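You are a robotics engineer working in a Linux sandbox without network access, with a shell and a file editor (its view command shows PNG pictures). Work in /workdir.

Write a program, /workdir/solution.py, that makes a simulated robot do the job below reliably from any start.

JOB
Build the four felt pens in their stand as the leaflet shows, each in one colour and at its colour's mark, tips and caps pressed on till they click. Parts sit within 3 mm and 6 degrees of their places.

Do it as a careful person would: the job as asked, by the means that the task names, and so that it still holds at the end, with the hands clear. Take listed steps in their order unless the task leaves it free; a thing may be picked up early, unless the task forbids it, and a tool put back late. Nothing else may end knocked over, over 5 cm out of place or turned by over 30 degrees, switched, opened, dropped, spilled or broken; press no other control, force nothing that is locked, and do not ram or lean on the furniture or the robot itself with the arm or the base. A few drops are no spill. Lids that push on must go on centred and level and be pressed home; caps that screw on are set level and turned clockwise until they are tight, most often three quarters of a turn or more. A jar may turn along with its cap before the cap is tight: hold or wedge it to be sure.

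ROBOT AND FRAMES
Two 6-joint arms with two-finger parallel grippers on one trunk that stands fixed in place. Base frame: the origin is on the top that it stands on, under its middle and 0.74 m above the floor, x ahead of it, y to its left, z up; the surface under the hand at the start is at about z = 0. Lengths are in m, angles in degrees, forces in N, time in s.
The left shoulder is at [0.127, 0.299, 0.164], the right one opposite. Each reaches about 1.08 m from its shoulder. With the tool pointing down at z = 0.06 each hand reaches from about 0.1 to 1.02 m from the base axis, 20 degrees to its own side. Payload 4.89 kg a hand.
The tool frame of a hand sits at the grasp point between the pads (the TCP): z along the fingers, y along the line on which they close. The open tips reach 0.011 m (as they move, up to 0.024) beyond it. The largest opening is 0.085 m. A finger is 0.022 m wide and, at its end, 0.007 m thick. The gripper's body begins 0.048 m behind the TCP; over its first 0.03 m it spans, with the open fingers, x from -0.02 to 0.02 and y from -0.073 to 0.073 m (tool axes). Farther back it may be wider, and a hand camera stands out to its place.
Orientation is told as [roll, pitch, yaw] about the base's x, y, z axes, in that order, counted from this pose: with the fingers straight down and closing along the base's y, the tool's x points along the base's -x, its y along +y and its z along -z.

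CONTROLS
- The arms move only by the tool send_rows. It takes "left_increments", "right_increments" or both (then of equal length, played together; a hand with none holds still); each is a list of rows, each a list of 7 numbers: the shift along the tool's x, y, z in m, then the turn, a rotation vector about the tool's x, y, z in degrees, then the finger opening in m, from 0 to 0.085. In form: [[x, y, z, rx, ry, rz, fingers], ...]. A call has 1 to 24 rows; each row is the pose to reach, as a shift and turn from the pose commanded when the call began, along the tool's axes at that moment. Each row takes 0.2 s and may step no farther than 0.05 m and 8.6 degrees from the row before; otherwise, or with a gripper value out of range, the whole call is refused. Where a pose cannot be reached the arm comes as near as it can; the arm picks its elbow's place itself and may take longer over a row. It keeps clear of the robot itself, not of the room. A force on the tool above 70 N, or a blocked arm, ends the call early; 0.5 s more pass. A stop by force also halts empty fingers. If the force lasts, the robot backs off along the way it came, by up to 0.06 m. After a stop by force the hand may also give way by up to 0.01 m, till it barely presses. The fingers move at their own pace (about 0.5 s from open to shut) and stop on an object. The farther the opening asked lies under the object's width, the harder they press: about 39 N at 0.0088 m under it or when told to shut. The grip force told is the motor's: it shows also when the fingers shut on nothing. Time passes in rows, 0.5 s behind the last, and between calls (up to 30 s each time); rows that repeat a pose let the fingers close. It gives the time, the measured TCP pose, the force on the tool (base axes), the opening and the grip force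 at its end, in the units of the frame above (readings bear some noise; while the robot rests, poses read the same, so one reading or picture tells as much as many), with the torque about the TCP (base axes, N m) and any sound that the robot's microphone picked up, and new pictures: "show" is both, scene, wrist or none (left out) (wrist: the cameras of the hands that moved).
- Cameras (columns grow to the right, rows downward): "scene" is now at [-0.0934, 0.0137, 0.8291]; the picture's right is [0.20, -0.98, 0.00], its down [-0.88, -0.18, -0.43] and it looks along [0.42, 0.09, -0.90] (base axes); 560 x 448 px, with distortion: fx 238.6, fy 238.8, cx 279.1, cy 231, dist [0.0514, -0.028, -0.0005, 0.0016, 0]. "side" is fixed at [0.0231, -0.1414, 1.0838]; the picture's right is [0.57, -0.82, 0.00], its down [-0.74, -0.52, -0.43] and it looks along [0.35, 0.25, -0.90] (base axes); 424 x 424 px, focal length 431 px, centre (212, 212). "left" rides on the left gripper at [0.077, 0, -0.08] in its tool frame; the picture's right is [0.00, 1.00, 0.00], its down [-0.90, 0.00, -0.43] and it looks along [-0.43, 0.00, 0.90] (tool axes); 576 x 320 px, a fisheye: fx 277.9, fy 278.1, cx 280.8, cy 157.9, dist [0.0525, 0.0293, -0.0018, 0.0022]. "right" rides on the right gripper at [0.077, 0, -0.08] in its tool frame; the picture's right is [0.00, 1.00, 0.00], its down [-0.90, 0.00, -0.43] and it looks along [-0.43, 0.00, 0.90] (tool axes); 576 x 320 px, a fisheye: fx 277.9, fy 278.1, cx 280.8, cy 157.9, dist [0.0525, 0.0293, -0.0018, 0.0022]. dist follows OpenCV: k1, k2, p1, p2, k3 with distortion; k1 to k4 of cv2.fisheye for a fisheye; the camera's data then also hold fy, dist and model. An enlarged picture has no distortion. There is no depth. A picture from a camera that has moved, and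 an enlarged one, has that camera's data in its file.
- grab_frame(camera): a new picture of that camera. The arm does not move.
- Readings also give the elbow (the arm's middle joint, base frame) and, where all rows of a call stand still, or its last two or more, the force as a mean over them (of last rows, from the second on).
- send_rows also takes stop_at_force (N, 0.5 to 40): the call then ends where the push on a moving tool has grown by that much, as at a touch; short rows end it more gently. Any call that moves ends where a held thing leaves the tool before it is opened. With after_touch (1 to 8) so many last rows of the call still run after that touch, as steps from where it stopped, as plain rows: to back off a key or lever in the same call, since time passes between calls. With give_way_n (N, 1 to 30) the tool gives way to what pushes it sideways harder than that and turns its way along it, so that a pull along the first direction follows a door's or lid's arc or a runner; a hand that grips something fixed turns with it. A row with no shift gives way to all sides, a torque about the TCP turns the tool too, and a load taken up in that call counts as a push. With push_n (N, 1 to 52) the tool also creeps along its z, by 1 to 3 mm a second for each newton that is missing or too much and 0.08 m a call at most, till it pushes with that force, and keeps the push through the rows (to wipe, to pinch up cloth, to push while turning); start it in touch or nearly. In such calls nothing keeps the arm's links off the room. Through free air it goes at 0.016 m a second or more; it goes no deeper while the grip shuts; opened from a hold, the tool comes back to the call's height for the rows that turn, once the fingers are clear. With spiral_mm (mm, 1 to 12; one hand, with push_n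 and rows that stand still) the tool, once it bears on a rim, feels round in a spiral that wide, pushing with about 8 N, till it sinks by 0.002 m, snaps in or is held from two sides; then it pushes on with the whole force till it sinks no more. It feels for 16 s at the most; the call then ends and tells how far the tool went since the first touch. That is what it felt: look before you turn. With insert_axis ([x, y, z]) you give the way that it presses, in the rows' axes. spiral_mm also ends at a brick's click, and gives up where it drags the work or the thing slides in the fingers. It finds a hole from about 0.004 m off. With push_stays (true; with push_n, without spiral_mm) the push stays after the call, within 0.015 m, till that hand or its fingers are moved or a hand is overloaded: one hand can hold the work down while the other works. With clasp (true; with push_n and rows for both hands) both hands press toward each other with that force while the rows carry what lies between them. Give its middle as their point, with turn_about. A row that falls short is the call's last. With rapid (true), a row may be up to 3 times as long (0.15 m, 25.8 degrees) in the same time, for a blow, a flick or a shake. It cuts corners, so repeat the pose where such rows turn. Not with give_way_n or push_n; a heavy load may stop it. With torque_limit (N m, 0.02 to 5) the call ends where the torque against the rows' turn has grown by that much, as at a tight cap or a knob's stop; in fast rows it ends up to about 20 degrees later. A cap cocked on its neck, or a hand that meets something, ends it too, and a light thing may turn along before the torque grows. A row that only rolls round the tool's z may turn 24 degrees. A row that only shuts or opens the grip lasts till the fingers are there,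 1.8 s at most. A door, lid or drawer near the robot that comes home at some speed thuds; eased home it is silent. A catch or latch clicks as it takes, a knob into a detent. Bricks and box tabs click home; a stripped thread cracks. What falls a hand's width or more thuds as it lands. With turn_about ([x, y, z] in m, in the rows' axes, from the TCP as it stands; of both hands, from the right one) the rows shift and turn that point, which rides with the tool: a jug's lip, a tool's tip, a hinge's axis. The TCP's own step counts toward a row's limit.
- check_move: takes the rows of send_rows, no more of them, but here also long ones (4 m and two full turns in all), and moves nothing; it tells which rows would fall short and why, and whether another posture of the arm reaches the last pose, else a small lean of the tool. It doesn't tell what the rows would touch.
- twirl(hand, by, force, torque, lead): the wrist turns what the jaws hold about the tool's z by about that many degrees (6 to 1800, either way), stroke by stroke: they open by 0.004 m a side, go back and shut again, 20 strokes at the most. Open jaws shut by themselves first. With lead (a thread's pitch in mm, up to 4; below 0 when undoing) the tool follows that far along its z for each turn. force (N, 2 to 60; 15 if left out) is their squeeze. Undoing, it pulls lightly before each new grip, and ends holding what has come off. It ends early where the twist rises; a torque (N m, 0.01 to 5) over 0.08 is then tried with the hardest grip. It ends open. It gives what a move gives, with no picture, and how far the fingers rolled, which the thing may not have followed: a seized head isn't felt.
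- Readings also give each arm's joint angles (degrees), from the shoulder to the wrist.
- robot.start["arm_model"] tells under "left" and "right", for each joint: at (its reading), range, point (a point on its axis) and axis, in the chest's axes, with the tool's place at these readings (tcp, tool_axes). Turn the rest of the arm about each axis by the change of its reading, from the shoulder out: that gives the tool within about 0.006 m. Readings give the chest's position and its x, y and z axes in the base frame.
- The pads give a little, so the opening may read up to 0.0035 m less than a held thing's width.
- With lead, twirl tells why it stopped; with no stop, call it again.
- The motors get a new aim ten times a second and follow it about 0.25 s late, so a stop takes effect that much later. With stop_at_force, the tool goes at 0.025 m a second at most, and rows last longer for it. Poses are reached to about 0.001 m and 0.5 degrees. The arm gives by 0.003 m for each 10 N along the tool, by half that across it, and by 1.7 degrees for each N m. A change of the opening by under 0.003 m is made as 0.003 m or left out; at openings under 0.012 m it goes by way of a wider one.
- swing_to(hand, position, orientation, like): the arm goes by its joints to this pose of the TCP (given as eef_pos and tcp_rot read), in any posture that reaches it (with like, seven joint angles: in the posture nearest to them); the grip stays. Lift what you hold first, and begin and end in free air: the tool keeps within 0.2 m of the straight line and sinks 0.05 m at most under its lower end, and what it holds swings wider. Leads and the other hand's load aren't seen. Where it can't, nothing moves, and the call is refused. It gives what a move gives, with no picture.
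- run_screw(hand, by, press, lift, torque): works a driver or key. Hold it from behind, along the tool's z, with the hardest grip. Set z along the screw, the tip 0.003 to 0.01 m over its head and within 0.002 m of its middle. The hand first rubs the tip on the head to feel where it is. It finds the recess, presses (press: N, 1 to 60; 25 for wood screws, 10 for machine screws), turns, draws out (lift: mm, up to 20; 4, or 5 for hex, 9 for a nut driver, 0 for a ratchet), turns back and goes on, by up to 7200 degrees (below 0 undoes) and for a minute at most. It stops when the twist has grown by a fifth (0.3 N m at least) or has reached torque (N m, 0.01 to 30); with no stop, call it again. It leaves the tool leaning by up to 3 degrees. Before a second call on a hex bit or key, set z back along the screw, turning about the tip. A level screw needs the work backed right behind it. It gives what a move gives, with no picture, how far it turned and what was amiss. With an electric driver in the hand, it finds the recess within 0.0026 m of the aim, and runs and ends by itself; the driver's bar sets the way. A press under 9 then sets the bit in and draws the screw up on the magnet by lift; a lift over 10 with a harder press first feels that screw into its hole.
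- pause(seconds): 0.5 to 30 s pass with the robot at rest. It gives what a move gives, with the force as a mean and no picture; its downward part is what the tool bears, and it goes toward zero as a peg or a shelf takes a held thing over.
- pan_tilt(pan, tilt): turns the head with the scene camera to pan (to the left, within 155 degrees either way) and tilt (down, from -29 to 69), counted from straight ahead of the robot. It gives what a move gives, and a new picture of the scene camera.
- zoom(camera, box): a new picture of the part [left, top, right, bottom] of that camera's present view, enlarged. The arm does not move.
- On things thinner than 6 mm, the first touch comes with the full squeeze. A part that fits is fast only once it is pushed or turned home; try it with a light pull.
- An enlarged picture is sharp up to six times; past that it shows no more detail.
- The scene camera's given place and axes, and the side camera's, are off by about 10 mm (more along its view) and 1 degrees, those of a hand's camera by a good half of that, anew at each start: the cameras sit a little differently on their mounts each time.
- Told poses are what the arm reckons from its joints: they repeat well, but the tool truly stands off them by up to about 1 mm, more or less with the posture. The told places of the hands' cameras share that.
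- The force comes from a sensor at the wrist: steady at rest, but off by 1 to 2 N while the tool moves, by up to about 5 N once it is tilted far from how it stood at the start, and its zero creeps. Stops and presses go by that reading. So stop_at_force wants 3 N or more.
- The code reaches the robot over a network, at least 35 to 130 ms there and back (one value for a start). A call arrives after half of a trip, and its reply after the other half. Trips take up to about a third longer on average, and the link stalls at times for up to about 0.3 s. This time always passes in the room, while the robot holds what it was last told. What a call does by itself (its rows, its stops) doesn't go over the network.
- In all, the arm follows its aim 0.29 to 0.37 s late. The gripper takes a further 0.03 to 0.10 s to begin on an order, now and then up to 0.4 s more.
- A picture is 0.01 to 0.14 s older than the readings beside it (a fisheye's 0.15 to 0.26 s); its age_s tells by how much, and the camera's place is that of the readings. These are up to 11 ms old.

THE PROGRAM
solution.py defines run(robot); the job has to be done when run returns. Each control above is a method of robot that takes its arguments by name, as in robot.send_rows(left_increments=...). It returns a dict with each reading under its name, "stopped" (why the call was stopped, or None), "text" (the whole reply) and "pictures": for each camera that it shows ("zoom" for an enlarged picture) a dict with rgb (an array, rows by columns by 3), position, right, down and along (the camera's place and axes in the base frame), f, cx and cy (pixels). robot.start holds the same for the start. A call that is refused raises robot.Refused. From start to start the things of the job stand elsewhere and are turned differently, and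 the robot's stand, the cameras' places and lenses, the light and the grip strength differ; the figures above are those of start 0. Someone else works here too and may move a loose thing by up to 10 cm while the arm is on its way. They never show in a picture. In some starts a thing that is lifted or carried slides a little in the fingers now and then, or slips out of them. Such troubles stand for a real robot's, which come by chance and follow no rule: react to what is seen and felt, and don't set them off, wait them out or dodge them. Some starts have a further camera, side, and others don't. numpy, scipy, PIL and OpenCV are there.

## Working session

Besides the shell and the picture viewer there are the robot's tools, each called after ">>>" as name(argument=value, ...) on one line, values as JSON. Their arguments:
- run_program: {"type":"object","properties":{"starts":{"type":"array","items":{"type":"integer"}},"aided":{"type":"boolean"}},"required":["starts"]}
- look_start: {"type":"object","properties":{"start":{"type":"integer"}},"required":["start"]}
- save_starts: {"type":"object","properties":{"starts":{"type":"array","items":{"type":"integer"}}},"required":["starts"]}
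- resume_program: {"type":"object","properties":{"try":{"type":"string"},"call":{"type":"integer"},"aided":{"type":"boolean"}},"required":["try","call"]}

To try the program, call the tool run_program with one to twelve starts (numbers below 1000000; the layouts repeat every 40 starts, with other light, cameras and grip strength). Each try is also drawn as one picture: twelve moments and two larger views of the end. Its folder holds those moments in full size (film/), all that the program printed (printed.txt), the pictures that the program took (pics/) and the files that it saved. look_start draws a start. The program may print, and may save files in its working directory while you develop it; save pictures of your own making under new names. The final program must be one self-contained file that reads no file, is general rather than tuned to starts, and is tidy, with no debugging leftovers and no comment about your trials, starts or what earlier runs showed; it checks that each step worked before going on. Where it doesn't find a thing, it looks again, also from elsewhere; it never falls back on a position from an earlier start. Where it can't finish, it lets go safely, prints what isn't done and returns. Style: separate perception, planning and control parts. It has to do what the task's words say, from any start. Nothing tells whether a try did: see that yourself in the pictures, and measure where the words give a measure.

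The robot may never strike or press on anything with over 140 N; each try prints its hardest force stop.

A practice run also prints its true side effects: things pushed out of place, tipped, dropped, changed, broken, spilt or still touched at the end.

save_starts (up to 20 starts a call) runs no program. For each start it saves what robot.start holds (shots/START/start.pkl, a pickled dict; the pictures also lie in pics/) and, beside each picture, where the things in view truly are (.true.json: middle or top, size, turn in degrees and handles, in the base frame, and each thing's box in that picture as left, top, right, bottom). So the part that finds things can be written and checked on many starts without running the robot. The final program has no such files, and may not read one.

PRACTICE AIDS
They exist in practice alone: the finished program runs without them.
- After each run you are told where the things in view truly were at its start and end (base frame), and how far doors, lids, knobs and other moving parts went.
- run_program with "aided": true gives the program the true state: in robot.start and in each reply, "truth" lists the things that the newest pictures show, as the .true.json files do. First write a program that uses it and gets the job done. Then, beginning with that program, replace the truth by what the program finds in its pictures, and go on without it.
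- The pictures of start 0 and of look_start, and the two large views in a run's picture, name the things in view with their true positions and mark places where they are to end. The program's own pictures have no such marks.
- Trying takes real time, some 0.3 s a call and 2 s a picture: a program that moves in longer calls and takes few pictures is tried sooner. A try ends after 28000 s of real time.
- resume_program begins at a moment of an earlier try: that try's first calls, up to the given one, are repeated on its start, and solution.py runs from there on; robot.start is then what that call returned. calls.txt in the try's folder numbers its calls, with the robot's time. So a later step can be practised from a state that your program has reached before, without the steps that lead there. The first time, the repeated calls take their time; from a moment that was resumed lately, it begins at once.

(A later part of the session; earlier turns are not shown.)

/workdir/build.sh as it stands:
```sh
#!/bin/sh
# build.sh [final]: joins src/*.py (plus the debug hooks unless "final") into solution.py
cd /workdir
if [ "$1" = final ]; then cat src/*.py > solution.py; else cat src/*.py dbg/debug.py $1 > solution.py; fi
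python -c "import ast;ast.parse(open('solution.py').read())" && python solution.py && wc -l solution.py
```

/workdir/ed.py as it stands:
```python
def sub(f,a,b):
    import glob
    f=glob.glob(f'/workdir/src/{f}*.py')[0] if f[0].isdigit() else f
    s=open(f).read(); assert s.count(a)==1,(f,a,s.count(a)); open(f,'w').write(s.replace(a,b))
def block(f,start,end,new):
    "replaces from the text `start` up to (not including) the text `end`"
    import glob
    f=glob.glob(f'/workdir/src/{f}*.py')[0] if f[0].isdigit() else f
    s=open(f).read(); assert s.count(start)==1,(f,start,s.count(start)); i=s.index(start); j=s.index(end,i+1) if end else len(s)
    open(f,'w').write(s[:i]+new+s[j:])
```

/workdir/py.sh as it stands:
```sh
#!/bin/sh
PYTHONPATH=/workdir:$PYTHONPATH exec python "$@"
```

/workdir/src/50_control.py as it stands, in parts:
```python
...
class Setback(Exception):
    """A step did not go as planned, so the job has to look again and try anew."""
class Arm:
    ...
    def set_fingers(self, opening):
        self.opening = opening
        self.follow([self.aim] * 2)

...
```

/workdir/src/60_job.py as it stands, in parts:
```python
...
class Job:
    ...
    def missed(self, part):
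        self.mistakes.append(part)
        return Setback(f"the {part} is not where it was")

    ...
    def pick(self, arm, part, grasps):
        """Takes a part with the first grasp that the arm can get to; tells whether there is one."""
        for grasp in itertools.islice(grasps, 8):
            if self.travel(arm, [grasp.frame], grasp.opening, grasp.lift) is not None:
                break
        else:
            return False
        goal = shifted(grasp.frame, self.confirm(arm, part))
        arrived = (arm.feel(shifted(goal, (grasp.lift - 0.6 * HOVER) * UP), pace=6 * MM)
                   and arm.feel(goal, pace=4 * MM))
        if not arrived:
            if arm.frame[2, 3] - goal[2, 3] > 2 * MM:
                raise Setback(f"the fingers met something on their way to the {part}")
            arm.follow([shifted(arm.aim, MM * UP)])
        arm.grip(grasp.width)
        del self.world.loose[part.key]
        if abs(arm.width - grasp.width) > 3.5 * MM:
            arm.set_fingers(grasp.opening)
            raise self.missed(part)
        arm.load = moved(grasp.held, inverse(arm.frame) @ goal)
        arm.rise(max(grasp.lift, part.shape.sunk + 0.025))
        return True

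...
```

```bash
cd /workdir && cat > /tmp/e1.py <<'EOF'
from ed import *
sub('60','''            arm.set_fingers(grasp.opening)
            raise Setback(f"the fingers did not close on the {part}")
''','''            arm.set_fingers(grasp.opening)
            raise self.missed(part)
''')
EOF
./py.sh /tmp/e1.py; cat exp/mockdrop.py; cat exp/mock.py
```

```text
"dropped parts anywhere: mockdrop.py SEED0 SEED1"
import sys;sys.path.insert(0,'/workdir/exp')
from mock import *
def case(seed):
    g=np.random.default_rng(seed+5000);w=layout(seed);shape=STEPS[seed%4]
    for c in COLOURS:
        w.built[c]=[]
        for s in STEPS[:seed%4+(c!='red' and g.random()<.5)]: w.place((s,c))
    for s,y in((BARREL,-32),(CORE,32)):
        for c,spot in zip(g.permutation(COLOURS),apply(w.rack.frame,Rack.row(.056,y*MM))):
            if s not in w.built[c]: w.loose[s,str(c)]=Part(s,str(c),pose(np.eye(3),spot-s.sunk*UP))
    src=w.loose.pop((shape,'red')).middle;sp=Space(BASE['left'],w.solids()+[Rod(b*[1,1,0],b,.076) for b in BASE.values()])
    while 1:
        u=g.random();xy=(src*u+w.stand.middle*(1-u))*1e3+g.normal(0,50,3);yaw=g.uniform(-180,180)
        p=lying(shape,'red',*xy[:2],yaw,1e3*(shape.radius+ground_height(xy*MM,w.blocks)))
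        if sp.part_room(moved(p,pose(np.eye(3),2*MM*UP)))>0: break
    for k in range(int(g.exponential(70)) if p.middle[2]<.012 else 0):
        q=moved(p,pose(np.eye(3),MM*np.cross(UP,p.axis)))
        if sp.part_room(q)<0: break
        p=q
    w.loose[p.key]=p;return w,p
def solve(w,p):
    j=MJob(w);shape,c=p.key
    try:
        for n in range(7):
            j.take(w.loose[shape,c])
            for a in j.arms:
                if a.load: j.fit(a)
            if shape in w.built[c]: return ''.join(j.ev)
        raise Setback('loop')
    except Setback as e: return f"FAIL({''.join(j.ev)} {e} {p.middle*1e3} {bearing(p.axis)/DEG:.0f})\n"
if __name__=='__main__':
    for seed in range(int(sys.argv[1]),int(sys.argv[2])):
        w,p=case(seed);print(f'{seed}{p.shape.name[0]}:'+solve(w,p),end=' ',flush=True)
"planner test on random layouts with a purely kinematic arm: mock.py SEED0 SEED1"
import sys;sys.path.insert(0,'/workdir/exp')
from w import *
class MArm(Arm):
    def __init__(s,side): s.side=side;s.base=BASE[side];s.aim=rest_posture(s.base).frame;s.opening=.085;s.load=None;s.clicks=0;s.w=None
    frame=property(lambda s:s.aim);force=property(lambda s:np.zeros(3))
    width=property(lambda s:s.opening or s.w or 0)
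    def can_follow(s,fr): return all(Posture.holding(s.base,f).ease>-.003 for f in fr)
    def follow(s,fr,**k):
        s.aim=fr[-1];return True
    def settle(s): pass
    def sound_out(s,f,F): s.aim=f;return 0
    def press(s,floor,u): s.aim=shifted(s.aim,(floor+MM-s.aim[2,3])*UP)
class MJob(Job):
    def __init__(s,w): s.arms=[MArm(k) for k in BASE];s.arm=s.arms[0];s.world=w;s.ev=[];s.lost={};s.mistakes=[]
    def inspect(s,p): return p
    def confirm(s,a,p): return np.zeros(3)
    def pick(s,a,p,gs):
        def tap():
            for g in gs: a.w=g.width;yield g
        r=Job.pick(s,a,p,tap())
        if r: s.ev.append(a.side[0].upper()+('e' if a.w>.04 else ''))
        return r
    def lay_down(s,a): Job.lay_down(s,a);s.ev.append('lay')
    def roll(s,a,p):
        a.w=0;r=Job.roll(s,a,p)
        if r: s.ev.append('roll')
        return r
    def line_up(s,a): return shifted(a.aim,-(entry_depth(a.load.shape)+HOVER)*UP),s.world.seated(*a.load.key)
def layout(seed):
    g=np.random.default_rng(seed);bx=g.choice([315,315,315,265] if seed<1000 else [215,215,215,165]);by=g.choice([-155,-205,-255])
    while 1:
        w=world((bx-20+g.uniform(-40,40),by+285+g.uniform(-50,50),g.uniform(-180,180)),(bx-10,by+530,90),(bx,by,-90),(bx+200,by+260+g.uniform(-60,60),g.uniform(-6,6)))
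        rim=apply(w.stand.frame,w.stand.outline(UP)[0])*[1,1,0]
        if min(b.solids[0].distance(rim).min() for b in (w.rack,w.board,w.leaflet))>.02: break
    w.holes=dict(zip(COLOURS,g.permutation(4)))
    for shape in (TIP,CAP):
        for k,c in enumerate(g.permutation(COLOURS)):
            c=str(c);home=(w.board.holes if shape is TIP else w.board.pegs)[k]
            while 1:
                if g.random()<.05: p=Part(shape,c,pose(np.eye(3),home-shape.sunk*UP));ok=all(s.distance(p.middle)>.012 for q in w.loose.values() for s in q.solids)
                else:
                    xy=home*1e3+([g.uniform(-100,-38),g.uniform(-30,30),0] if shape is TIP else [g.uniform(-40,85),g.uniform(-35,35),0])
                    p=lying(shape,c,*xy[:2],g.uniform(-180,180),1e3*(shape.radius+ground_height(xy*MM,w.blocks)))
                    ok=Space(BASE['left'],w.solids()).part_room(moved(p,pose(np.eye(3),2*MM*UP)))>0 and norm((p.middle-BASE['right'])[:2])>.15
                if ok: break
            w.loose[p.key]=p
    if seed>=1000:
        for c in COLOURS: w.built[c]=[]
        for shape,y in((BARREL,-32),(CORE,32)):
            for c,spot in zip(g.permutation(COLOURS),apply(w.rack.frame,Rack.row(.056,y*MM))): w.loose[shape,str(c)]=Part(shape,str(c),pose(np.eye(3),spot-shape.sunk*UP))
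    return w
if __name__=='__main__':
  for seed in range(int(sys.argv[1]),int(sys.argv[2])):
    w=layout(seed);j=MJob(w);t0=time.time();out=[]
    for shape in STEPS[2*(seed<1000):]:
        todo=list(COLOURS);again=True
        while todo:
            c=todo.pop(0);j.ev=[];p=w.loose[shape,c]
            try:
                for n in range(5):
                    j.take(w.loose[shape,c])
                    for a in j.arms:
                        if a.load: j.fit(a)
                    if shape in w.built[c]: break
                else: raise Setback('loop')
                q=w.seated(shape,c)
                if j.approach(lambda a:upright_grips(j.space(a,c),q.top+.012*UP*(shape is CORE),YAWS,.009),.04,.009) is None: raise Setback('poise')
                if shape is CAP:
                    err=np.random.default_rng(seed+len(todo)).uniform(-3.1,3.1);goal=bearing(w.stand.frame[:3,0])
                    while abs(err)>.01:
                        if j.approach(lambda a:viewpoints(a.base,a.aim,q.top,.16*UP)) is None: raise Setback('view')
                        an=next((a for a in dict.fromkeys(np.clip(err,-l,l) for l in TWIST_LIMITS) if j.twist(q,np.float64(goal-err),a)),None)
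                        if an is None: raise Setback('twist')
                        err-=an;j.ev.append('t')
                out.append(''.join(j.ev))
            except Setback as e:
                if again and todo and not any(a.load for a in j.arms): todo.append(c);again=False;out.append('later');continue
                out.append(f"FAIL({''.join(j.ev)} {e} {p.middle*1e3} {bearing(p.axis)/DEG:.0f} board {w.board.middle[:2]*1e3})");w.place(p.key)
                for a in j.arms: a.load=None
    print(seed,f'{time.time()-t0:.0f}s',*out,flush=True)
```

```bash
cd /workdir && (timeout 500 ./py.sh exp/mockdrop.py 0 120 > /tmp/a.txt 2>&1 & timeout 500 ./py.sh exp/mock.py 0 12; timeout 250 ./py.sh exp/mock.py 1000 1005; wait; cat /tmp/a.txt)
```

```text
0 13s R RlayR R R Lt Rt Rt Rt
1 13s R R R L Rtt Rt Rt Lt
2 17s R RlayR RlayL R Rt Rtt Lt Rt
3 23s L L R L RlayLt RelayRt Rtt Rt
4 20s RlayR rollrollRlayR R R Rt Rt Rt Rtt
5 23s L R R rollRlayR Lt Rt RlayRt Rt
6 13s R L R R Rt Rt Lt Lt
7 13s R R R RlayR Rtt Rt Rt Rt
8 14s RlayR RlayR L L Rt Rtt Rt Rt
9 20s R RlayR LlayR R Lt RlayRt Rtt Lt
10 16s RlayR R LlayR R RelayRt Rt Rt Rtt
11 18s rollRlayR R R R Rt Rt Rt Rt
1000 32s L L L L L L L L rollL L L L Rt Rt Rt Lt
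1001 74s L L L L later FAIL( there is no room to take the green ink core [123.  409.   38.5] 0 board [ 165. -205.]) L L FAIL( there is no room to take the red ink core [123.  353.   38.5] 0 board [ 165. -205.]) LlayR RlayR RlayR LlayR Rtt RlayRt Rt Rt
1002 34s L L L L L L L L R RlayR RlayR R RlayRt Rtt RlayRt Rt
1003 27s L L L L L L L L R rollR RlayL R Rt Rt Rtt Rt
1004 36s L L L L L L L L R R R rollrollrollR Rtt Rt LlayRt Rtt
0b:rollrollLlayL 1i:LlayL 2t:L 3c:FAIL( there is no room to take the red cap [291.8  22.4   9.4] 66)
 4b:LlayL 5i:L 6t:R 7c:R 8b:L 9i:L 10t:R 11c:R 12b:LlayL 13i:L 14t:R 15c:R 16b:LlayL 17i:L 18t:RlayR 19c:FAIL( there is no room to take the red cap [403.   27.7   9.4] 38)
 20b:LlayL 21i:L 22t:FAIL( there is no room to take the red tip [ 71.9 -25.5   6.7] 128)
 23c:FAIL( there is no room to take the red cap [322.6 -64.3   9.4] 56)
 24b:rollrollLlayL 25i:rollrollrollLelayL 26t:R 27c:RlayR 28b:LlayLlayLlayL 29i:LlayL 30t:R 31c:R 32b:L 33i:L 34t:LlayL 35c:R 36b:L 37i:rollrollLelayR 38t:RlayR 39c:R 40b:L 41i:L 42t:R 43c:RelayR 44b:LlayL 45i:L 46t:FAIL( there is no room to take the red tip [222.2  12.3  36.7] -123)
 47c:RlayR 48b:LlayL 49i:L 50t:RlayR 51c:R 52b:L 53i:L 54t:RlayR 55c:R 56b:LlayL 57i:L 58t:R 59c:RlayR 60b:LlayL 61i:L 62t:R 63c:LlayR 64b:L 65i:L 66t:L 67c:R 68b:LlayL 69i:LlayR 70t:rollrollRlayR 71c:LlayL 72b:L 73i:L 74t:RlayR 75c:L 76b:L 77i:LlayL 78t:rollrollRlayR 79c:L 80b:L 81i:L 82t:R 83c:RelayR 84b:L 85i:LlayL 86t:RlayR 87c:R 88b:LlayL 89i:rollrollrollLelayL 90t:RlayR 91c:L 92b:LlayL 93i:R 94t:rollLlayL 95c:RlayR 96b:LlayL 97i:L 98t:RlayR 99c:RlayR 100b:L 101i:L 102t:R 103c:L 104b:LlayL 105i:FAIL( there is no room to take the red ink core [294.2 252.6  26.4] -109)
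 106t:R 107c:R 108b:L 109i:L 110t:R 111c:LelayL 112b:LlayL 113i:L 114t:L 115c:LlayL 116b:L 117i:RlayR 118t:rollLlayL 119c:L 
```

```bash
cd /workdir && cat dbg/drop.py && ./build.sh dbg/drop.py
```

```text
# ---- practice only: lets parts fall on their way, to exercise the recovery
_RNG=[None];_DROPPED=set();_follow=Arm.follow;_arrive=Arm.arrive
def _drop_arrive(s,rows,goal):
    if _RNG[0] is None: _RNG[0]=np.random.default_rng(int(s.robot.start['pictures']['left']['rgb'].sum())%100000)
    g=_RNG[0]
    if s.load and s.load.shape not in _DROPPED and g.random()<.4:
        _DROPPED.add(s.load.shape);k=max(3,int(len(rows)*g.uniform(.3,.9)));a=max(k-12,0)
        if a: _follow(s,rows[:a])
        arg=s.rows(rows[a:k]);R=arg[s.side+'_increments']
        for r in R[-3:]: r[6]=min(s.width+.008,.085)
        s.call('send_rows',**arg);s.aim=rows[k-1];s.settle();s.set_fingers(0);s.settle()
        _log('## DROP',s.load,_f(s.aim[:3,3],n=0))
        raise Setback('test')
    return _arrive(s,rows,goal)
Arm.arrive=_drop_arrive
2488 solution.py
```

```bash
cd /workdir && rm dbg/drop.py && ./build.sh && grep -c DROP solution.py
```

```text
2473 solution.py
0
```

>>> run_program(starts=[81,89,96,98,91,84,47,54])

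```text
start 81: the program ran to its end; ended at 1748 s after 1080 calls; force stops 0; side effects: none; picture: runs/027_start81/film.png
truly, at the start (base frame, m): pen stand middle [0.296, -0.016, 0.015], turned 143.0 degrees; felt pen barrel middle [0.333, 0.233, 0.048], turned -102.0 degrees; ink core middle [0.282, 0.302, 0.039], turned -102.0 degrees; felt pen barrel middle [0.356, 0.343, 0.048], turned -102.0 degrees; ink core middle [0.258, 0.192, 0.039], turned -102.0 degrees; felt pen barrel middle [0.321, 0.179, 0.048], turned -102.0 degrees; ink core middle [0.294, 0.356, 0.039], turned -102.0 degrees; felt pen barrel middle [0.344, 0.288, 0.048], turned -102.0 degrees; ink core middle [0.27, 0.247, 0.039], turned -102.0 degrees; felt pen tip middle [0.208, -0.327, 0.007], turned 123.0 degrees; felt pen cap middle [0.345, -0.207, 0.025], turned 69.0 degrees; felt pen tip middle [0.283, -0.283, 0.027], turned -90.0 degrees; felt pen cap middle [0.335, -0.15, 0.025], turned -76.0 degrees; felt pen tip middle [0.187, -0.231, 0.007], turned 65.0 degrees; felt pen cap middle [0.368, -0.26, 0.025], turned 163.0 degrees; felt pen tip middle [0.283, -0.171, 0.027], turned -90.0 degrees
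truly, at the end (base frame, m): pen stand middle [0.296, -0.016, 0.015], turned 143.0 degrees; felt pen barrel middle [0.354, -0.069, 0.048], turned -57.0 degrees; ink core middle [0.354, -0.068, 0.047], turned -45.0 degrees; felt pen barrel middle [0.312, -0.038, 0.048], turned -50.0 degrees; ink core middle [0.312, -0.038, 0.047], turned -64.0 degrees; felt pen barrel middle [0.27, -0.007, 0.048], turned -54.0 degrees; ink core middle [0.271, -0.007, 0.047], turned -74.0 degrees; felt pen barrel middle [0.228, 0.024, 0.048], turned -53.0 degrees; ink core middle [0.228, 0.025, 0.047], turned -65.0 degrees; felt pen tip middle [0.354, -0.069, 0.103], turned 45.0 degrees; felt pen cap middle [0.352, -0.068, 0.105], turned 144.0 degrees; felt pen tip middle [0.312, -0.038, 0.103], turned -76.0 degrees; felt pen cap middle [0.311, -0.037, 0.105], turned 144.0 degrees; felt pen tip middle [0.27, -0.007, 0.103], turned -135.0 degrees; felt pen cap middle [0.269, -0.006, 0.105], turned 143.0 degrees; felt pen tip middle [0.228, 0.024, 0.103], turned -90.0 degrees
1748s c1080 z130 All four pens are built. (6 setbacks, cpu 126)

start 89: the program ran to its end; ended at 1543 s after 917 calls; force stops 0; side effects: none; picture: runs/027_start89/film.png
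truly, at the start (base frame, m): pen stand middle [0.272, 0.118, 0.015], turned -82.0 degrees; felt pen barrel middle [0.324, 0.339, 0.048], turned -89.0 degrees; ink core middle [0.259, 0.394, 0.039], turned -89.0 degrees; felt pen barrel middle [0.322, 0.451, 0.048], turned -89.0 degrees; ink core middle [0.262, 0.282, 0.039], turned -89.0 degrees; felt pen barrel middle [0.326, 0.283, 0.048], turned -89.0 degrees; ink core middle [0.258, 0.45, 0.039], turned -89.0 degrees; felt pen barrel middle [0.323, 0.395, 0.048], turned -89.0 degrees; ink core middle [0.26, 0.338, 0.039], turned -89.0 degrees; felt pen tip middle [0.213, -0.239, 0.007], turned 67.0 degrees; felt pen cap middle [0.348, -0.127, 0.041], turned 0.0 degrees; felt pen tip middle [0.208, -0.173, 0.007], turned -174.0 degrees; felt pen cap middle [0.404, -0.031, 0.008], turned 29.0 degrees; felt pen tip middle [0.228, -0.134, 0.007], turned -2.0 degrees; felt pen cap middle [0.334, -0.207, 0.025], turned -152.0 degrees; felt pen tip middle [0.23, -0.085, 0.007], turned -57.0 degrees
truly, at the end (base frame, m): pen stand middle [0.272, 0.118, 0.015], turned -82.0 degrees; felt pen barrel middle [0.27, 0.197, 0.048], turned -59.0 degrees; ink core middle [0.27, 0.196, 0.047], turned 171.0 degrees; felt pen barrel middle [0.277, 0.146, 0.048], turned -29.0 degrees; ink core middle [0.277, 0.146, 0.047], turned -38.0 degrees; felt pen barrel middle [0.284, 0.094, 0.048], turned -57.0 degrees; ink core middle [0.283, 0.094, 0.047], turned 96.0 degrees; felt pen barrel middle [0.291, 0.042, 0.048], turned -30.0 degrees; ink core middle [0.291, 0.043, 0.047], turned 159.0 degrees; felt pen tip middle [0.27, 0.197, 0.103], turned 2.0 degrees; felt pen cap middle [0.27, 0.195, 0.105], turned -82.0 degrees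; felt pen tip middle [0.277, 0.145, 0.103], turned -134.0 degrees; felt pen cap middle [0.277, 0.144, 0.105], turned -82.0 degrees; felt pen tip middle [0.284, 0.094, 0.103], turned -10.0 degrees; felt pen cap middle [0.284, 0.093, 0.105], turned -83.0 degrees; felt pen tip middle [0.291, 0.042, 0.103], turned -90.0 degrees
1543s c917 z102 All four pens are built. (0 setbacks, cpu 99)

start 96: the program ran to its end; ended at 1672 s after 948 calls; force stops 0; side effects: none; picture: runs/027_start96/film.png
truly, at the start (base frame, m): pen stand middle [0.272, 0.049, 0.015], turned 40.0 degrees; felt pen barrel middle [0.328, 0.252, 0.048], turned -94.0 degrees; ink core middle [0.269, 0.313, 0.039], turned -94.0 degrees; felt pen barrel middle [0.337, 0.364, 0.048], turned -94.0 degrees; ink core middle [0.26, 0.201, 0.039], turned -94.0 degrees; felt pen barrel middle [0.324, 0.197, 0.048], turned -94.0 degrees; ink core middle [0.273, 0.369, 0.039], turned -94.0 degrees; felt pen barrel middle [0.333, 0.308, 0.048], turned -94.0 degrees; ink core middle [0.264, 0.257, 0.039], turned -94.0 degrees; felt pen tip middle [0.268, -0.379, 0.007], turned -69.0 degrees; felt pen cap middle [0.325, -0.238, 0.025], turned -25.0 degrees; felt pen tip middle [0.283, -0.283, 0.027], turned -90.0 degrees; felt pen cap middle [0.348, -0.171, 0.041], turned 0.0 degrees; felt pen tip middle [0.283, -0.227, 0.027], turned -90.0 degrees; felt pen cap middle [0.398, -0.266, 0.018], turned 98.0 degrees; felt pen tip middle [0.206, -0.173, 0.007], turned -123.0 degrees
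truly, at the end (base frame, m): pen stand middle [0.272, 0.049, 0.015], turned 40.0 degrees; felt pen barrel middle [0.207, 0.005, 0.048], turned -123.0 degrees; ink core middle [0.207, 0.004, 0.047], turned -97.0 degrees; felt pen barrel middle [0.247, 0.038, 0.048], turned -40.0 degrees; ink core middle [0.247, 0.039, 0.047], turned -50.0 degrees; felt pen barrel middle [0.287, 0.071, 0.048], turned 13.0 degrees; ink core middle [0.288, 0.071, 0.047], turned 129.0 degrees; felt pen barrel middle [0.327, 0.105, 0.048], turned -34.0 degrees; ink core middle [0.327, 0.105, 0.047], turned -46.0 degrees; felt pen tip middle [0.207, 0.005, 0.103], turned 18.0 degrees; felt pen cap middle [0.208, 0.005, 0.105], turned 40.0 degrees; felt pen tip middle [0.247, 0.038, 0.103], turned -60.0 degrees; felt pen cap middle [0.248, 0.039, 0.105], turned 42.0 degrees; felt pen tip middle [0.287, 0.071, 0.103], turned -75.0 degrees; felt pen cap middle [0.288, 0.072, 0.105], turned 41.0 degrees; felt pen tip middle [0.327, 0.105, 0.103], turned 60.0 degrees
1672s c948 z104 All four pens are built. (0 setbacks, cpu 101)

start 98: the program ran to its end; ended at 1402 s after 851 calls; force stops 0; side effects: none; picture: runs/027_start98/film.png
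truly, at the start (base frame, m): pen stand middle [0.272, -0.037, 0.015], turned -3.0 degrees; felt pen barrel middle [0.339, 0.24, 0.048], turned -96.0 degrees; ink core middle [0.282, 0.303, 0.039], turned -96.0 degrees; felt pen barrel middle [0.351, 0.352, 0.048], turned -96.0 degrees; ink core middle [0.269, 0.192, 0.039], turned -96.0 degrees; felt pen barrel middle [0.333, 0.185, 0.048], turned -96.0 degrees; ink core middle [0.288, 0.359, 0.039], turned -96.0 degrees; felt pen barrel middle [0.345, 0.296, 0.048], turned -96.0 degrees; ink core middle [0.275, 0.247, 0.039], turned -96.0 degrees; felt pen tip middle [0.283, -0.339, 0.027], turned -90.0 degrees; felt pen cap middle [0.39, -0.228, 0.008], turned 180.0 degrees; felt pen tip middle [0.222, -0.274, 0.007], turned 56.0 degrees; felt pen cap middle [0.425, -0.161, 0.008], turned -62.0 degrees; felt pen tip middle [0.283, -0.227, 0.027], turned -90.0 degrees; felt pen cap middle [0.38, -0.301, 0.025], turned -121.0 degrees; felt pen tip middle [0.283, -0.171, 0.027], turned -90.0 degrees
truly, at the end (base frame, m): pen stand middle [0.272, -0.037, 0.015], turned -3.0 degrees; felt pen barrel middle [0.195, -0.026, 0.048], turned -30.0 degrees; ink core middle [0.194, -0.026, 0.047], turned -74.0 degrees; felt pen barrel middle [0.247, -0.028, 0.048], turned -53.0 degrees; ink core middle [0.247, -0.027, 0.047], turned -55.0 degrees; felt pen barrel middle [0.299, -0.031, 0.048], turned -32.0 degrees; ink core middle [0.3, -0.031, 0.047], turned -121.0 degrees; felt pen barrel middle [0.351, -0.034, 0.048], turned -49.0 degrees; ink core middle [0.35, -0.034, 0.047], turned -61.0 degrees; felt pen tip middle [0.195, -0.026, 0.103], turned -30.0 degrees; felt pen cap middle [0.196, -0.026, 0.105],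 turned -2.0 degrees; felt pen tip middle [0.247, -0.028, 0.103], turned -153.0 degrees; felt pen cap middle [0.248, -0.028, 0.105], turned -1.0 degrees; felt pen tip middle [0.299, -0.031, 0.103], turned 30.0 degrees; felt pen cap middle [0.3, -0.031, 0.105], turned -2.0 degrees; felt pen tip middle [0.351, -0.034, 0.103], turned 30.0 degrees
1402s c851 z92 All four pens are built. (0 setbacks, cpu 84)

start 91: the program ran to its end; ended at 1825 s after 1103 calls; force stops 0; side effects: none; picture: runs/027_start91/film.png
truly, at the start (base frame, m): pen stand middle [0.276, -0.018, 0.015], turned -6.0 degrees; felt pen barrel middle [0.341, 0.238, 0.048], turned -98.0 degrees; ink core middle [0.285, 0.302, 0.039], turned -98.0 degrees; felt pen barrel middle [0.356, 0.349, 0.048], turned -98.0 degrees; ink core middle [0.27, 0.192, 0.039], turned -98.0 degrees; felt pen barrel middle [0.333, 0.183, 0.048], turned -98.0 degrees; ink core middle [0.293, 0.358, 0.039], turned -98.0 degrees; felt pen barrel middle [0.349, 0.294, 0.048], turned -98.0 degrees; ink core middle [0.278, 0.247, 0.039], turned -98.0 degrees; felt pen tip middle [0.237, -0.336, 0.007], turned 72.0 degrees; felt pen cap middle [0.328, -0.258, 0.025], turned -107.0 degrees; felt pen tip middle [0.283, -0.283, 0.027], turned -90.0 degrees; felt pen cap middle [0.373, -0.13, 0.02], turned -173.0 degrees; felt pen tip middle [0.219, -0.248, 0.007], turned -34.0 degrees; felt pen cap middle [0.368, -0.318, 0.025], turned -14.0 degrees; felt pen tip middle [0.214, -0.193, 0.007], turned -66.0 degrees
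truly, at the end (base frame, m): pen stand middle [0.276, -0.019, 0.015], turned -6.0 degrees; felt pen barrel middle [0.199, -0.003, 0.048], turned -37.0 degrees; ink core middle [0.2, -0.003, 0.047], turned -88.0 degrees; felt pen barrel middle [0.252, -0.008, 0.048], turned -53.0 degrees; ink core middle [0.252, -0.008, 0.047], turned -71.0 degrees; felt pen barrel middle [0.303, -0.013, 0.048], turned -37.0 degrees; ink core middle [0.303, -0.012, 0.047], turned -53.0 degrees; felt pen barrel middle [0.355, -0.019, 0.048], turned -51.0 degrees; ink core middle [0.354, -0.019, 0.047], turned -53.0 degrees; felt pen tip middle [0.199, -0.003, 0.103], turned -14.0 degrees; felt pen cap middle [0.201, -0.003, 0.105], turned -6.0 degrees; felt pen cap middle [0.253, -0.008, 0.105], turned -6.0 degrees; felt pen tip middle [0.303, -0.013, 0.103], turned 90.0 degrees; felt pen cap middle [0.304, -0.013, 0.105], turned -6.0 degrees; felt pen tip middle [0.355, -0.019, 0.103], turned 102.0 degrees; felt pen cap middle [0.356, -0.019, 0.105], turned -5.0 degrees
1825s c1103 z123 All four pens are built. (4 setbacks, cpu 131)

start 84: the program ran to its end; ended at 1464 s after 879 calls; force stops 0; side effects: none; picture: runs/027_start84/film.png
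truly, at the start (base frame, m): pen stand middle [0.213, 0.003, 0.015], turned 18.0 degrees; felt pen barrel middle [0.28, 0.301, 0.048], turned -100.0 degrees; ink core middle [0.227, 0.367, 0.039], turned -100.0 degrees; felt pen barrel middle [0.3, 0.411, 0.048], turned -100.0 degrees; ink core middle [0.207, 0.257, 0.039], turned -100.0 degrees; felt pen barrel middle [0.27, 0.246, 0.048], turned -100.0 degrees; ink core middle [0.237, 0.422, 0.039], turned -100.0 degrees; felt pen barrel middle [0.29, 0.356, 0.048], turned -100.0 degrees; ink core middle [0.217, 0.312, 0.039], turned -100.0 degrees; felt pen tip middle [0.233, -0.289, 0.027], turned -90.0 degrees; felt pen cap middle [0.319, -0.178, 0.025], turned 134.0 degrees; felt pen tip middle [0.233, -0.233, 0.027], turned -90.0 degrees; felt pen cap middle [0.36, -0.087, 0.008], turned 94.0 degrees; felt pen tip middle [0.233, -0.177, 0.027], turned -90.0 degrees; felt pen cap middle [0.377, -0.262, 0.008], turned -10.0 degrees; felt pen tip middle [0.186, -0.149, 0.007], turned -105.0 degrees
truly, at the end (base frame, m): pen stand middle [0.213, 0.003, 0.015], turned 18.0 degrees; felt pen barrel middle [0.136, -0.013, 0.048], turned -174.0 degrees; ink core middle [0.136, -0.013, 0.047], turned 26.0 degrees; felt pen barrel middle [0.185, 0.003, 0.048], turned -39.0 degrees; felt pen barrel middle [0.235, 0.019, 0.048], turned -9.0 degrees; ink core middle [0.235, 0.018, 0.047], turned 64.0 degrees; felt pen barrel middle [0.285, 0.034, 0.048], turned -117.0 degrees; felt pen cap middle [0.137, -0.013, 0.105], turned 18.0 degrees; felt pen cap middle [0.187, 0.003, 0.105], turned 18.0 degrees; felt pen cap middle [0.236, 0.019, 0.105], turned 19.0 degrees; felt pen tip middle [0.285, 0.034, 0.103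], turned -164.0 degrees; felt pen cap middle [0.286, 0.035, 0.105], turned 18.0 degrees; barrel block middle [0.253, 0.334, 0.011], turned -100.0 degrees; yellow t-shirt middle [0.182, 0.634, 0.035], its own corners (two of the hem, then the upper outer ends) [[0.157, 0.694, 0.001], [0.204, 0.643, 0.001], [0.17, 0.53, 0.002], [0.142, 0.61, 0.001]], the middle of its top edge [0.161, 0.618, 0.077], 17% lying open; pen leaflet middle [0.544, 0.121, 0.133], turned -83.0 degrees
1464s c879 z96 All four pens are built. (0 setbacks, cpu 98)

start 47: the program ran to its end; ended at 2029 s after 1273 calls; force stops 0; side effects: none; picture: runs/027_start47/film.png
truly, at the start (base frame, m): pen stand middle [0.318, 0.006, 0.015], turned -59.0 degrees; felt pen barrel middle [0.334, 0.263, 0.048], turned -88.0 degrees; ink core middle [0.268, 0.316, 0.039], turned -88.0 degrees; felt pen barrel middle [0.33, 0.375, 0.048], turned -88.0 degrees; ink core middle [0.272, 0.205, 0.039], turned -88.0 degrees; felt pen barrel middle [0.336, 0.207, 0.048], turned -88.0 degrees; ink core middle [0.266, 0.372, 0.039], turned -88.0 degrees; felt pen barrel middle [0.332, 0.319, 0.048], turned -88.0 degrees; ink core middle [0.27, 0.261, 0.039], turned -88.0 degrees; felt pen tip middle [0.212, -0.346, 0.007], turned 159.0 degrees; felt pen cap middle [0.428, -0.256, 0.008], turned 11.0 degrees; felt pen tip middle [0.218, -0.274, 0.007], turned 78.0 degrees; felt pen cap middle [0.348, -0.171, 0.041], turned 0.0 degrees; felt pen tip middle [0.24, -0.226, 0.007], turned 73.0 degrees; felt pen cap middle [0.348, -0.283, 0.041], turned 0.0 degrees; felt pen tip middle [0.207, -0.201, 0.007], turned -70.0 degrees
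truly, at the end (base frame, m): pen stand middle [0.322, 0.01, 0.015], turned -61.0 degrees; felt pen barrel middle [0.29, 0.082, 0.048], turned -46.0 degrees; ink core middle [0.29, 0.082, 0.047], turned -89.0 degrees; felt pen barrel middle [0.316, 0.036, 0.048], turned -48.0 degrees; ink core middle [0.316, 0.037, 0.047], turned -36.0 degrees; felt pen barrel middle [0.341, -0.009, 0.048], turned -50.0 degrees; ink core middle [0.342, -0.009, 0.047], turned 118.0 degrees; felt pen barrel middle [0.367, -0.054, 0.048], turned -47.0 degrees; ink core middle [0.367, -0.054, 0.047], turned -37.0 degrees; felt pen tip middle [0.29, 0.082, 0.103], turned -165.0 degrees; felt pen cap middle [0.291, 0.081, 0.105], turned -60.0 degrees; felt pen tip middle [0.316, 0.036, 0.103], turned 61.0 degrees; felt pen cap middle [0.316, 0.035, 0.105], turned -60.0 degrees; felt pen tip middle [0.341, -0.009, 0.103], turned -77.0 degrees; felt pen cap middle [0.342, -0.01, 0.105], turned -61.0 degrees; felt pen tip middle [0.367, -0.055, 0.103], turned -150.0 degrees
2029s c1273 z164 All four pens are built. (3 setbacks, cpu 186)

start 54: the program ran to its end; ended at 1927 s after 1125 calls; force stops 0; side effects: none; picture: runs/027_start54/film.png
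truly, at the start (base frame, m): pen stand middle [0.331, 0.088, 0.015], turned 57.0 degrees; felt pen barrel middle [0.335, 0.32, 0.048], turned -85.0 degrees; ink core middle [0.266, 0.37, 0.039], turned -85.0 degrees; felt pen barrel middle [0.325, 0.432, 0.048], turned -85.0 degrees; ink core middle [0.277, 0.258, 0.039], turned -85.0 degrees; felt pen barrel middle [0.341, 0.264, 0.048], turned -85.0 degrees; ink core middle [0.261, 0.426, 0.039], turned -85.0 degrees; felt pen barrel middle [0.33, 0.376, 0.048], turned -85.0 degrees; ink core middle [0.272, 0.314, 0.039], turned -85.0 degrees; felt pen tip middle [0.232, -0.271, 0.007], turned -119.0 degrees; felt pen cap middle [0.327, -0.188, 0.025], turned 171.0 degrees; felt pen tip middle [0.242, -0.204, 0.007], turned 73.0 degrees; felt pen cap middle [0.392, -0.138, 0.018], turned 89.0 degrees; felt pen tip middle [0.283, -0.177, 0.027], turned -90.0 degrees; felt pen cap middle [0.356, -0.25, 0.025], turned 89.0 degrees; felt pen tip middle [0.238, -0.125, 0.007], turned -61.0 degrees
truly, at the end (base frame, m): pen stand middle [0.331, 0.088, 0.015], turned 57.0 degrees; felt pen barrel middle [0.282, 0.027, 0.048], turned -102.0 degrees; ink core middle [0.282, 0.027, 0.047], turned 107.0 degrees; felt pen barrel middle [0.31, 0.07, 0.048], turned -28.0 degrees; ink core middle [0.31, 0.07, 0.047], turned -7.0 degrees; felt pen barrel middle [0.339, 0.114, 0.048], turned 36.0 degrees; ink core middle [0.339, 0.114, 0.047], turned 139.0 degrees; felt pen barrel middle [0.367, 0.158, 0.048], turned -11.0 degrees; ink core middle [0.368, 0.157, 0.047], turned -66.0 degrees; felt pen tip middle [0.282, 0.027, 0.103], turned -119.0 degrees; felt pen cap middle [0.283, 0.028, 0.105], turned 58.0 degrees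; felt pen tip middle [0.31, 0.071, 0.103], turned -30.0 degrees; felt pen cap middle [0.311, 0.072, 0.105], turned 58.0 degrees; felt pen cap middle [0.34, 0.115, 0.105], turned 57.0 degrees; felt pen tip middle [0.367, 0.158, 0.103], turned 166.0 degrees; felt pen cap middle [0.368, 0.159, 0.105], turned 58.0 degrees
1927s c1125 z134 All four pens are built. (3 setbacks, cpu 142)
```

```bash
cd /workdir && cp solution.py runs/good_027.py; cat dbg/debug.py | head -70; for s in 81 91 47 54 89 96 98 84; do echo "== $s"; grep -n -E "Looking again|slipped|LEANT|SETBACK|##" runs/027_start$s/log.txt | cut -c1-200; done
```

```text
# ---- DEBUG (not part of the final program)
import pickle as _pk, traceback as _tb, time as _time, builtins as _bi
_LOG=[];_REC=[];_T=[0.0];_NZ=[0];_JOB=[None]
def _f(v,k=1e3,n=1): return '['+' '.join(f'{x*k:.{n}f}' for x in np.ravel(v))+']'
def _log(*a): _LOG.append(f'{_T[0]:.0f}s c{len(_REC)} z{_NZ[0]-1} '+' '.join(map(str,a)))
def print(*a): _log('##',*a)
def _p(p): return f'{p} {_f(p.middle)} yaw {bearing(p.axis)/DEG:.0f} pitch {np.arcsin(np.clip(p.axis[2],-1,1))/DEG:.1f}'
class _Robot:
    def __init__(s,r): s.r=r;s.start=r.start;s.Refused=r.Refused
    def __getattr__(s,name):
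        def f(**kw):
            try: rep=getattr(s.r,name)(**kw)
            except s.Refused as e:
                _REC.append((name,kw,str(e)));_log('REFUSED',name,e);raise
            _REC.append((name,kw,{**rep,'pictures':{k:{a:b for a,b in v.items() if a!='rgb'} for k,v in rep['pictures'].items()}}))
            _T[0]=rep.get('t',_T[0]);_NZ[0]+=name=='zoom'
            if name=='check_move' and 'short' in rep['text']: _log('  check:',rep['text'][:150])
            if rep['stopped']: _log('  stop:',rep['stopped'][:110])
            if 'out of reach' in rep['text']: _log('  OUT OF REACH')
            if 'leant' in rep['text'] or 'struck' in rep['text']: _log('## LEANT',[l for l in rep['text'].split('\n') if 'leant' in l or 'struck' in l])
            if 'heard' in rep: _log('  heard:',rep['heard'])
            return rep
        return f
def _wrap(owner,name,after=None,before=None):
    get=(lambda n:owner[n]) if isinstance(owner,dict) else (lambda n:getattr(owner,n))
    try: old=get(name)
    except (KeyError,AttributeError): return
    def new(*a,**k):
        if before: before(*a,**k)
        r=old(*a,**k)
        if after: after(r,*a,**k)
        return r
    owner.__setitem__(name,new) if isinstance(owner,dict) else setattr(owner,name,new)
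_G=globals();_LAST={}
_wrap(_G,'fit_outline',lambda r,t,*a,**k:_LAST.__setitem__(type(t).__name__,(r[1],r[0].middle-t.middle,r[0])))
_wrap(_G,'refine_part',lambda r,t,v,*a,**k:_LAST.__setitem__('refine',r))
_wrap(_G,'calibrate',lambda r,c,v:_log('calib',len(v),r and _f(r.middle),_f(c.correction[:3,3]),_f(turn_vector(c.correction[:3,:3]),1/DEG,2)))
_wrap(_G,'find_parts',lambda r,*a,**k:_log('  seen',' '.join(f'{p.colour[:3]}-{p.shape.name[:3]}:{t:.2f}' for p,t in r)))
_wrap(_G,'fit_held',lambda r,p,v,t:_log('  held',f'{r[1]:.2f}','foot',_f((r[0].at(0)-p.at(0))@t[:3,:3]),'tilt',_f(np.cross(p.axis,r[0].axis)@t[:3,:3],1/DEG)))
_wrap(_G,'find_clip',lambda r,c,v:_log('  clip',r and round(wrap(r-bearing(_JOB[0].world.stand.frame[:3,0]))/DEG,1),_p(c),f"{_LAST['refine'][1]:.2f}"))
def _stock(r,j,s):
    w=j.world;_log('stock',*[f'{type(b).__name__} {_f(b.frame[:3,3])} {bearing(b.frame[:3,0])/DEG:.1f}' for b in (*w.blocks,w.leaflet) if b],'missing',[f'{c} {s.name}' for s,c in j.wanted() if (s,c) not in w.loose])
_wrap(Job,'take_stock',_stock)
_wrap(Job,'inspect',lambda r,j,p:_log('inspect',_p(r),'moved',_f(r.middle-p.middle)))
_wrap(Job,'confirm',lambda r,j,a,p:_log('  confirm',a.side,p,_f(r),f"{_LAST['refine'][1]:.2f}",'tilt',round(np.arccos(min(1,-a.aim[2,2]))/DEG),'open',_f(a.opening)))
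_wrap(Job,'pick',lambda r,j,a,p,g:_log('pick',r,a.side,p,'w',_f(a.width),a.load and _f(a.load.at(0))+_f(a.load.axis,1,2)))
_wrap(Job,'lay_down',lambda r,j,a:_log('laid',_f(a.aim[:3,3])))
_wrap(Job,'roll',lambda r,j,a,p:_log('roll',r,p))
_wrap(Job,'find_seat',lambda r,j,v,s,c,*a:_log('  seat',_f(r.at(0)),'stand',f"{_LAST['Stand'][0]:.2f}",_f(_LAST['Stand'][1]),*(() if s is BARREL else ('pen',f"{_LAST['Part'][0]:.2f}",_f(_LAST['Part'][1])))))
_wrap(Job,'insert',lambda r,j,a,h,s:_log('insert',r,s,'off',_f((a.frame-h)[:3,3]),'F',_f(a.force,1)))
def _press(r,a,floor,un):
    R=[x[2] for x in _REC[_LAST['n']:] if x[0]=='send_rows']
    _log('  press',a.clicks,f'zero {un:.1f}',' '.join(f"{(x[a.side+'_eef_pos'][2]-floor)*1e3:.1f}/{x[a.side+'_force'][2]:.0f}" for x in R))
_wrap(Arm,'press',_press,lambda *a:_LAST.__setitem__('n',len(_REC)))
_wrap(Arm,'sound_out',lambda r,a,f,F:_log('  gap',_f(r),'F',_f(a.force,1),'stand',f"{_LAST['Stand'][0]:.2f}",_f(_LAST['Stand'][1])))
_wrap(Job,'secure',lambda r,j,s,c:_log('DONE',c,s.name,sum(a.clicks for a in j.arms)))
_wrap(_G,'find_walls',lambda r,v:_log('walls',_f(r)))
_wrap(Job,'twist',lambda r,j,c,k,a:_log('  twist',r,j.arm.side,round(a/DEG)))
_wrap(Job,'recover',None,lambda j,*a:_log('  last fits',{k:round(v[0],2) for k,v in _LAST.items() if k not in('n','refine')},'refine' in _LAST and _p(_LAST['refine'][0])+f" {_LAST['refine'][1]:.2f}"))
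_wrap(Job,'__init__',lambda r,j,rb:_JOB.__setitem__(0,j))
_run=run
def run(robot):
    t0=_time.process_time()
    try: _run(_Robot(robot))
    except Exception: _log('## CRASH',_tb.format_exc()[-700:])
    if type(robot).__name__!='Replay':
        open('log.txt','w').write('\n'.join(_LOG)+'\n');_pk.dump((robot.start,_REC),open('rec.pkl','wb'))
        L=[l.replace('## ','').replace('Looking again, since ','') for l in _LOG if '##' in l]
== 81
145:983s c614 z69 ## Looking again, since the hand was stopped on its way.
147:987s c617 z69 ## The green cap slipped out of the fingers.
159:1099s c682 z80 ## Looking again, since the hand was stopped on its way.
161:1103s c685 z80 ## The green cap slipped out of the fingers.
215:1526s c949 z113 ## Looking again, since the hand was stopped on its way.
217:1531s c952 z113 ## The green cap slipped out of the fingers.
239:1748s c1080 z130 ## All four pens are built.
== 91
106:759s c439 z54 ## Looking again, since the hand was stopped on its way.
108:763s c442 z54 ## The green tip slipped out of the fingers.
150:1119s c649 z77 ## Looking again, since the hand was stopped on its way.
153:1124s c653 z77 ## The red cap slipped out of the fingers.
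291:1825s c1103 z123 ## All four pens are built.
== 47
88:641s c399 z51 ## Looking again, since the stand has moved.
94:726s c448 z60 ## Looking again, since the red tip is missing.
173:1394s c872 z120 ## Looking again, since the black tip is not where it was.
259:2029s c1273 z164 ## All four pens are built.
== 54
160:1022s c600 z73 ## Looking again, since the hand was stopped on its way.
162:1027s c603 z73 ## The red tip slipped out of the fingers.
210:1467s c850 z101 ## Looking again, since the green cap is not where it was.
265:1927s c1125 z134 ## All four pens are built.
== 89
208:1543s c917 z102 ## All four pens are built.
== 96
236:1672s c948 z104 ## All four pens are built.
== 98
193:1402s c851 z92 ## All four pens are built.
== 84
207:1464s c879 z96 ## All four pens are built.
```

```bash
cd /workdir && cat lg.sh; ./lg.sh 027_start47 560 800 | cut -c1-260; echo; ./lg.sh 027_start47 1290 1400 | cut -c1-220; echo; ./lg.sh 027_start54 1430 1470 | cut -c1-220
```

```text
#!/bin/sh
# lg.sh RUN FROM TO [WIDTH]: log lines between two sim times
awk -v a=$2 -v b=$3 '{t=$1+0} t>=a && t<=b' /workdir/runs/$1/log.txt | grep -v 'heard: snap' | sed 's/stopped in row \([0-9]*\) (\(.\)[a-z]* hand): the force on the tool changed.*/row \1 \2 touch/; s/ Rack .*missing/ missing/' | cut -c1-${4:-170}
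586s c360 z48   seen red-tip:0.94 bla-tip:0.87
586s c360 z48 inspect red tip [218.6 -273.6 6.4] yaw 78 pitch -0.7 moved [0.7 0.1 -0.3]
596s c365 z49   confirm right red tip [0.0 0.2 0.0] 0.97 tilt 36 open [19.6]
606s c371 z49 pick True right red tip w [13.3] [7.8 0.5 31.0][-0.82 -0.00 -0.57]
614s c376 z50   held 0.80 foot [0.0 -0.8 -0.1] tilt [0.2 -0.2 -0.3]
614s c376 z50   seat [312.8 33.2 83.3] stand 0.00 [0.0 0.0 0.0] pen 0.96 [0.9 0.6 0.5]
633s c393 z50   press 0 zero 0.2 11.2/0 10.2/0 9.9/5 9.8/8 9.5/10 9.3/15 9.2/17 6.5/14 5.0/14 3.8/16 2.4/17 -0.1/13 0.1/6 0.3/1 0.4/1 1.4/0
633s c393 z50 insert True red tip off [1.6 0.8 0.4] F [0.7 -0.4 0.2]
641s c399 z51 ## Looking again, since the stand has moved.
641s c399 z51   last fits {'Stand': 0.21, 'Board': 0.98, 'Part': 0.96} red tip [218.6 -273.4 6.7] yaw 78 pitch -0.2 0.97
697s c439 z59   seen red-cap:0.92 blu-tip:0.90 gre-tip:0.86 bla-cap:0.85 gre-cap:0.84 blu-cap:0.84 bla-tip:0.70 bla-tip:0.50 gre-tip:0.49
697s c439 z59   seen red-cap:0.95 bla-tip:0.52 blu-tip:0.48
697s c439 z59 stock Stand [322.3 10.0 -0.2] -60.5 missing []
723s c446 z60   gap [-5.2] F [0.8 0.8 1.3] stand 0.88 [-0.1 -0.6 0.6]
726s c448 z60 ## Looking again, since the red tip is missing.
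726s c448 z60   last fits {'Stand': 0.88, 'Board': 0.97, 'Part': 0.35} black cap [279.1 528.6 9.0] yaw -59 pitch 3.3 0.29
776s c486 z68   seen red-cap:0.95 bla-tip:0.50 blu-tip:0.46
776s c486 z68   seen red-cap:0.91 blu-tip:0.89 bla-cap:0.88 gre-tip:0.87 gre-cap:0.83 blu-cap:0.81 bla-tip:0.69 bla-tip:0.50 bla-tip:0.47
776s c486 z68 stock Stand [322.2 10.0 -0.4] -60.5 missing ['red tip']

1292s c808 z113 pick True right red tip w [13.3] [-18.8 -0.1 13.6][0.87 -0.01 0.50]
1309s c815 z113 laid [194.8 -71.4 77.9]
1319s c823 z115   seen red-tip:0.95
1319s c823 z115 inspect red tip [201.3 -80.4 6.6] yaw -61 pitch -0.2 moved [1.3 -0.4 -0.1]
1331s c829 z116   confirm right red tip [0.4 -0.7 0.0] 0.98 tilt 45 open [25.4]
1342s c836 z116 pick True right red tip w [13.3] [5.9 -0.9 32.1][-0.71 0.01 -0.70]
1351s c841 z117   held 0.76 foot [0.2 0.9 -0.5] tilt [-0.3 0.8 0.3]
1351s c841 z117   seat [317.0 36.9 83.1] stand 0.00 [0.0 0.0 0.0] pen 0.85 [0.4 0.3 0.1]
1367s c855 z117   press 1 zero -0.2 11.1/-0 9.9/-0 9.0/2 8.2/4 7.0/6 6.3/7 5.7/9 4.9/10 3.4/10 1.9/9 2.0/5 2.6/1 2.7/-1
1367s c855 z117 insert True red tip off [1.1 -0.0 1.7] F [0.6 -1.6 -0.6]
1370s c857 z117 DONE red tip 1
1383s c867 z119   seen bla-tip:0.91
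1383s c867 z119 inspect black tip [221.3 -219.2 6.4] yaw 72 pitch -0.8 moved [0.1 -0.2 -0.4]
1394s c872 z120 ## Looking again, since the black tip is not where it was.
1394s c872 z120   last fits {'Stand': 0.0, 'Board': 0.98, 'Part': 0.03} black tip [220.4 -218.5 6.4] yaw 73 pitch -0.8 0.00

1438s c826 z99   stop: row 7 r touch
1440s c827 z99   gap [0.6] F [-0.1 -0.6 2.0] stand 0.76 [-0.3 -0.4 -0.3]
1454s c840 z99   press 1 zero 0.8 4.5/4 4.3/8 4.2/10 3.6/14 3.5/17 3.5/19 3.6/24 2.4/24 2.6/17 3.1/8 3.2/4 3.4/2 4.1/1
1460s c845 z100   clip 0.8 red cap [309.7 70.7 104.5] yaw 70 pitch 89.9 0.76
1460s c845 z100 DONE red cap 1
1460s c845 z100 inspect green cap [329.6 -173.2 40.5] yaw -87 pitch 88.7 moved [0.0 0.0 0.0]
1467s c850 z101 ## Looking again, since the green cap is not where it was.
1467s c850 z101   last fits {'Stand': 0.85, 'Board': 0.85, 'Part': 0.28}  cap [331.2 -172.9 40.7] yaw -87 pitch 88.9 0.00
```

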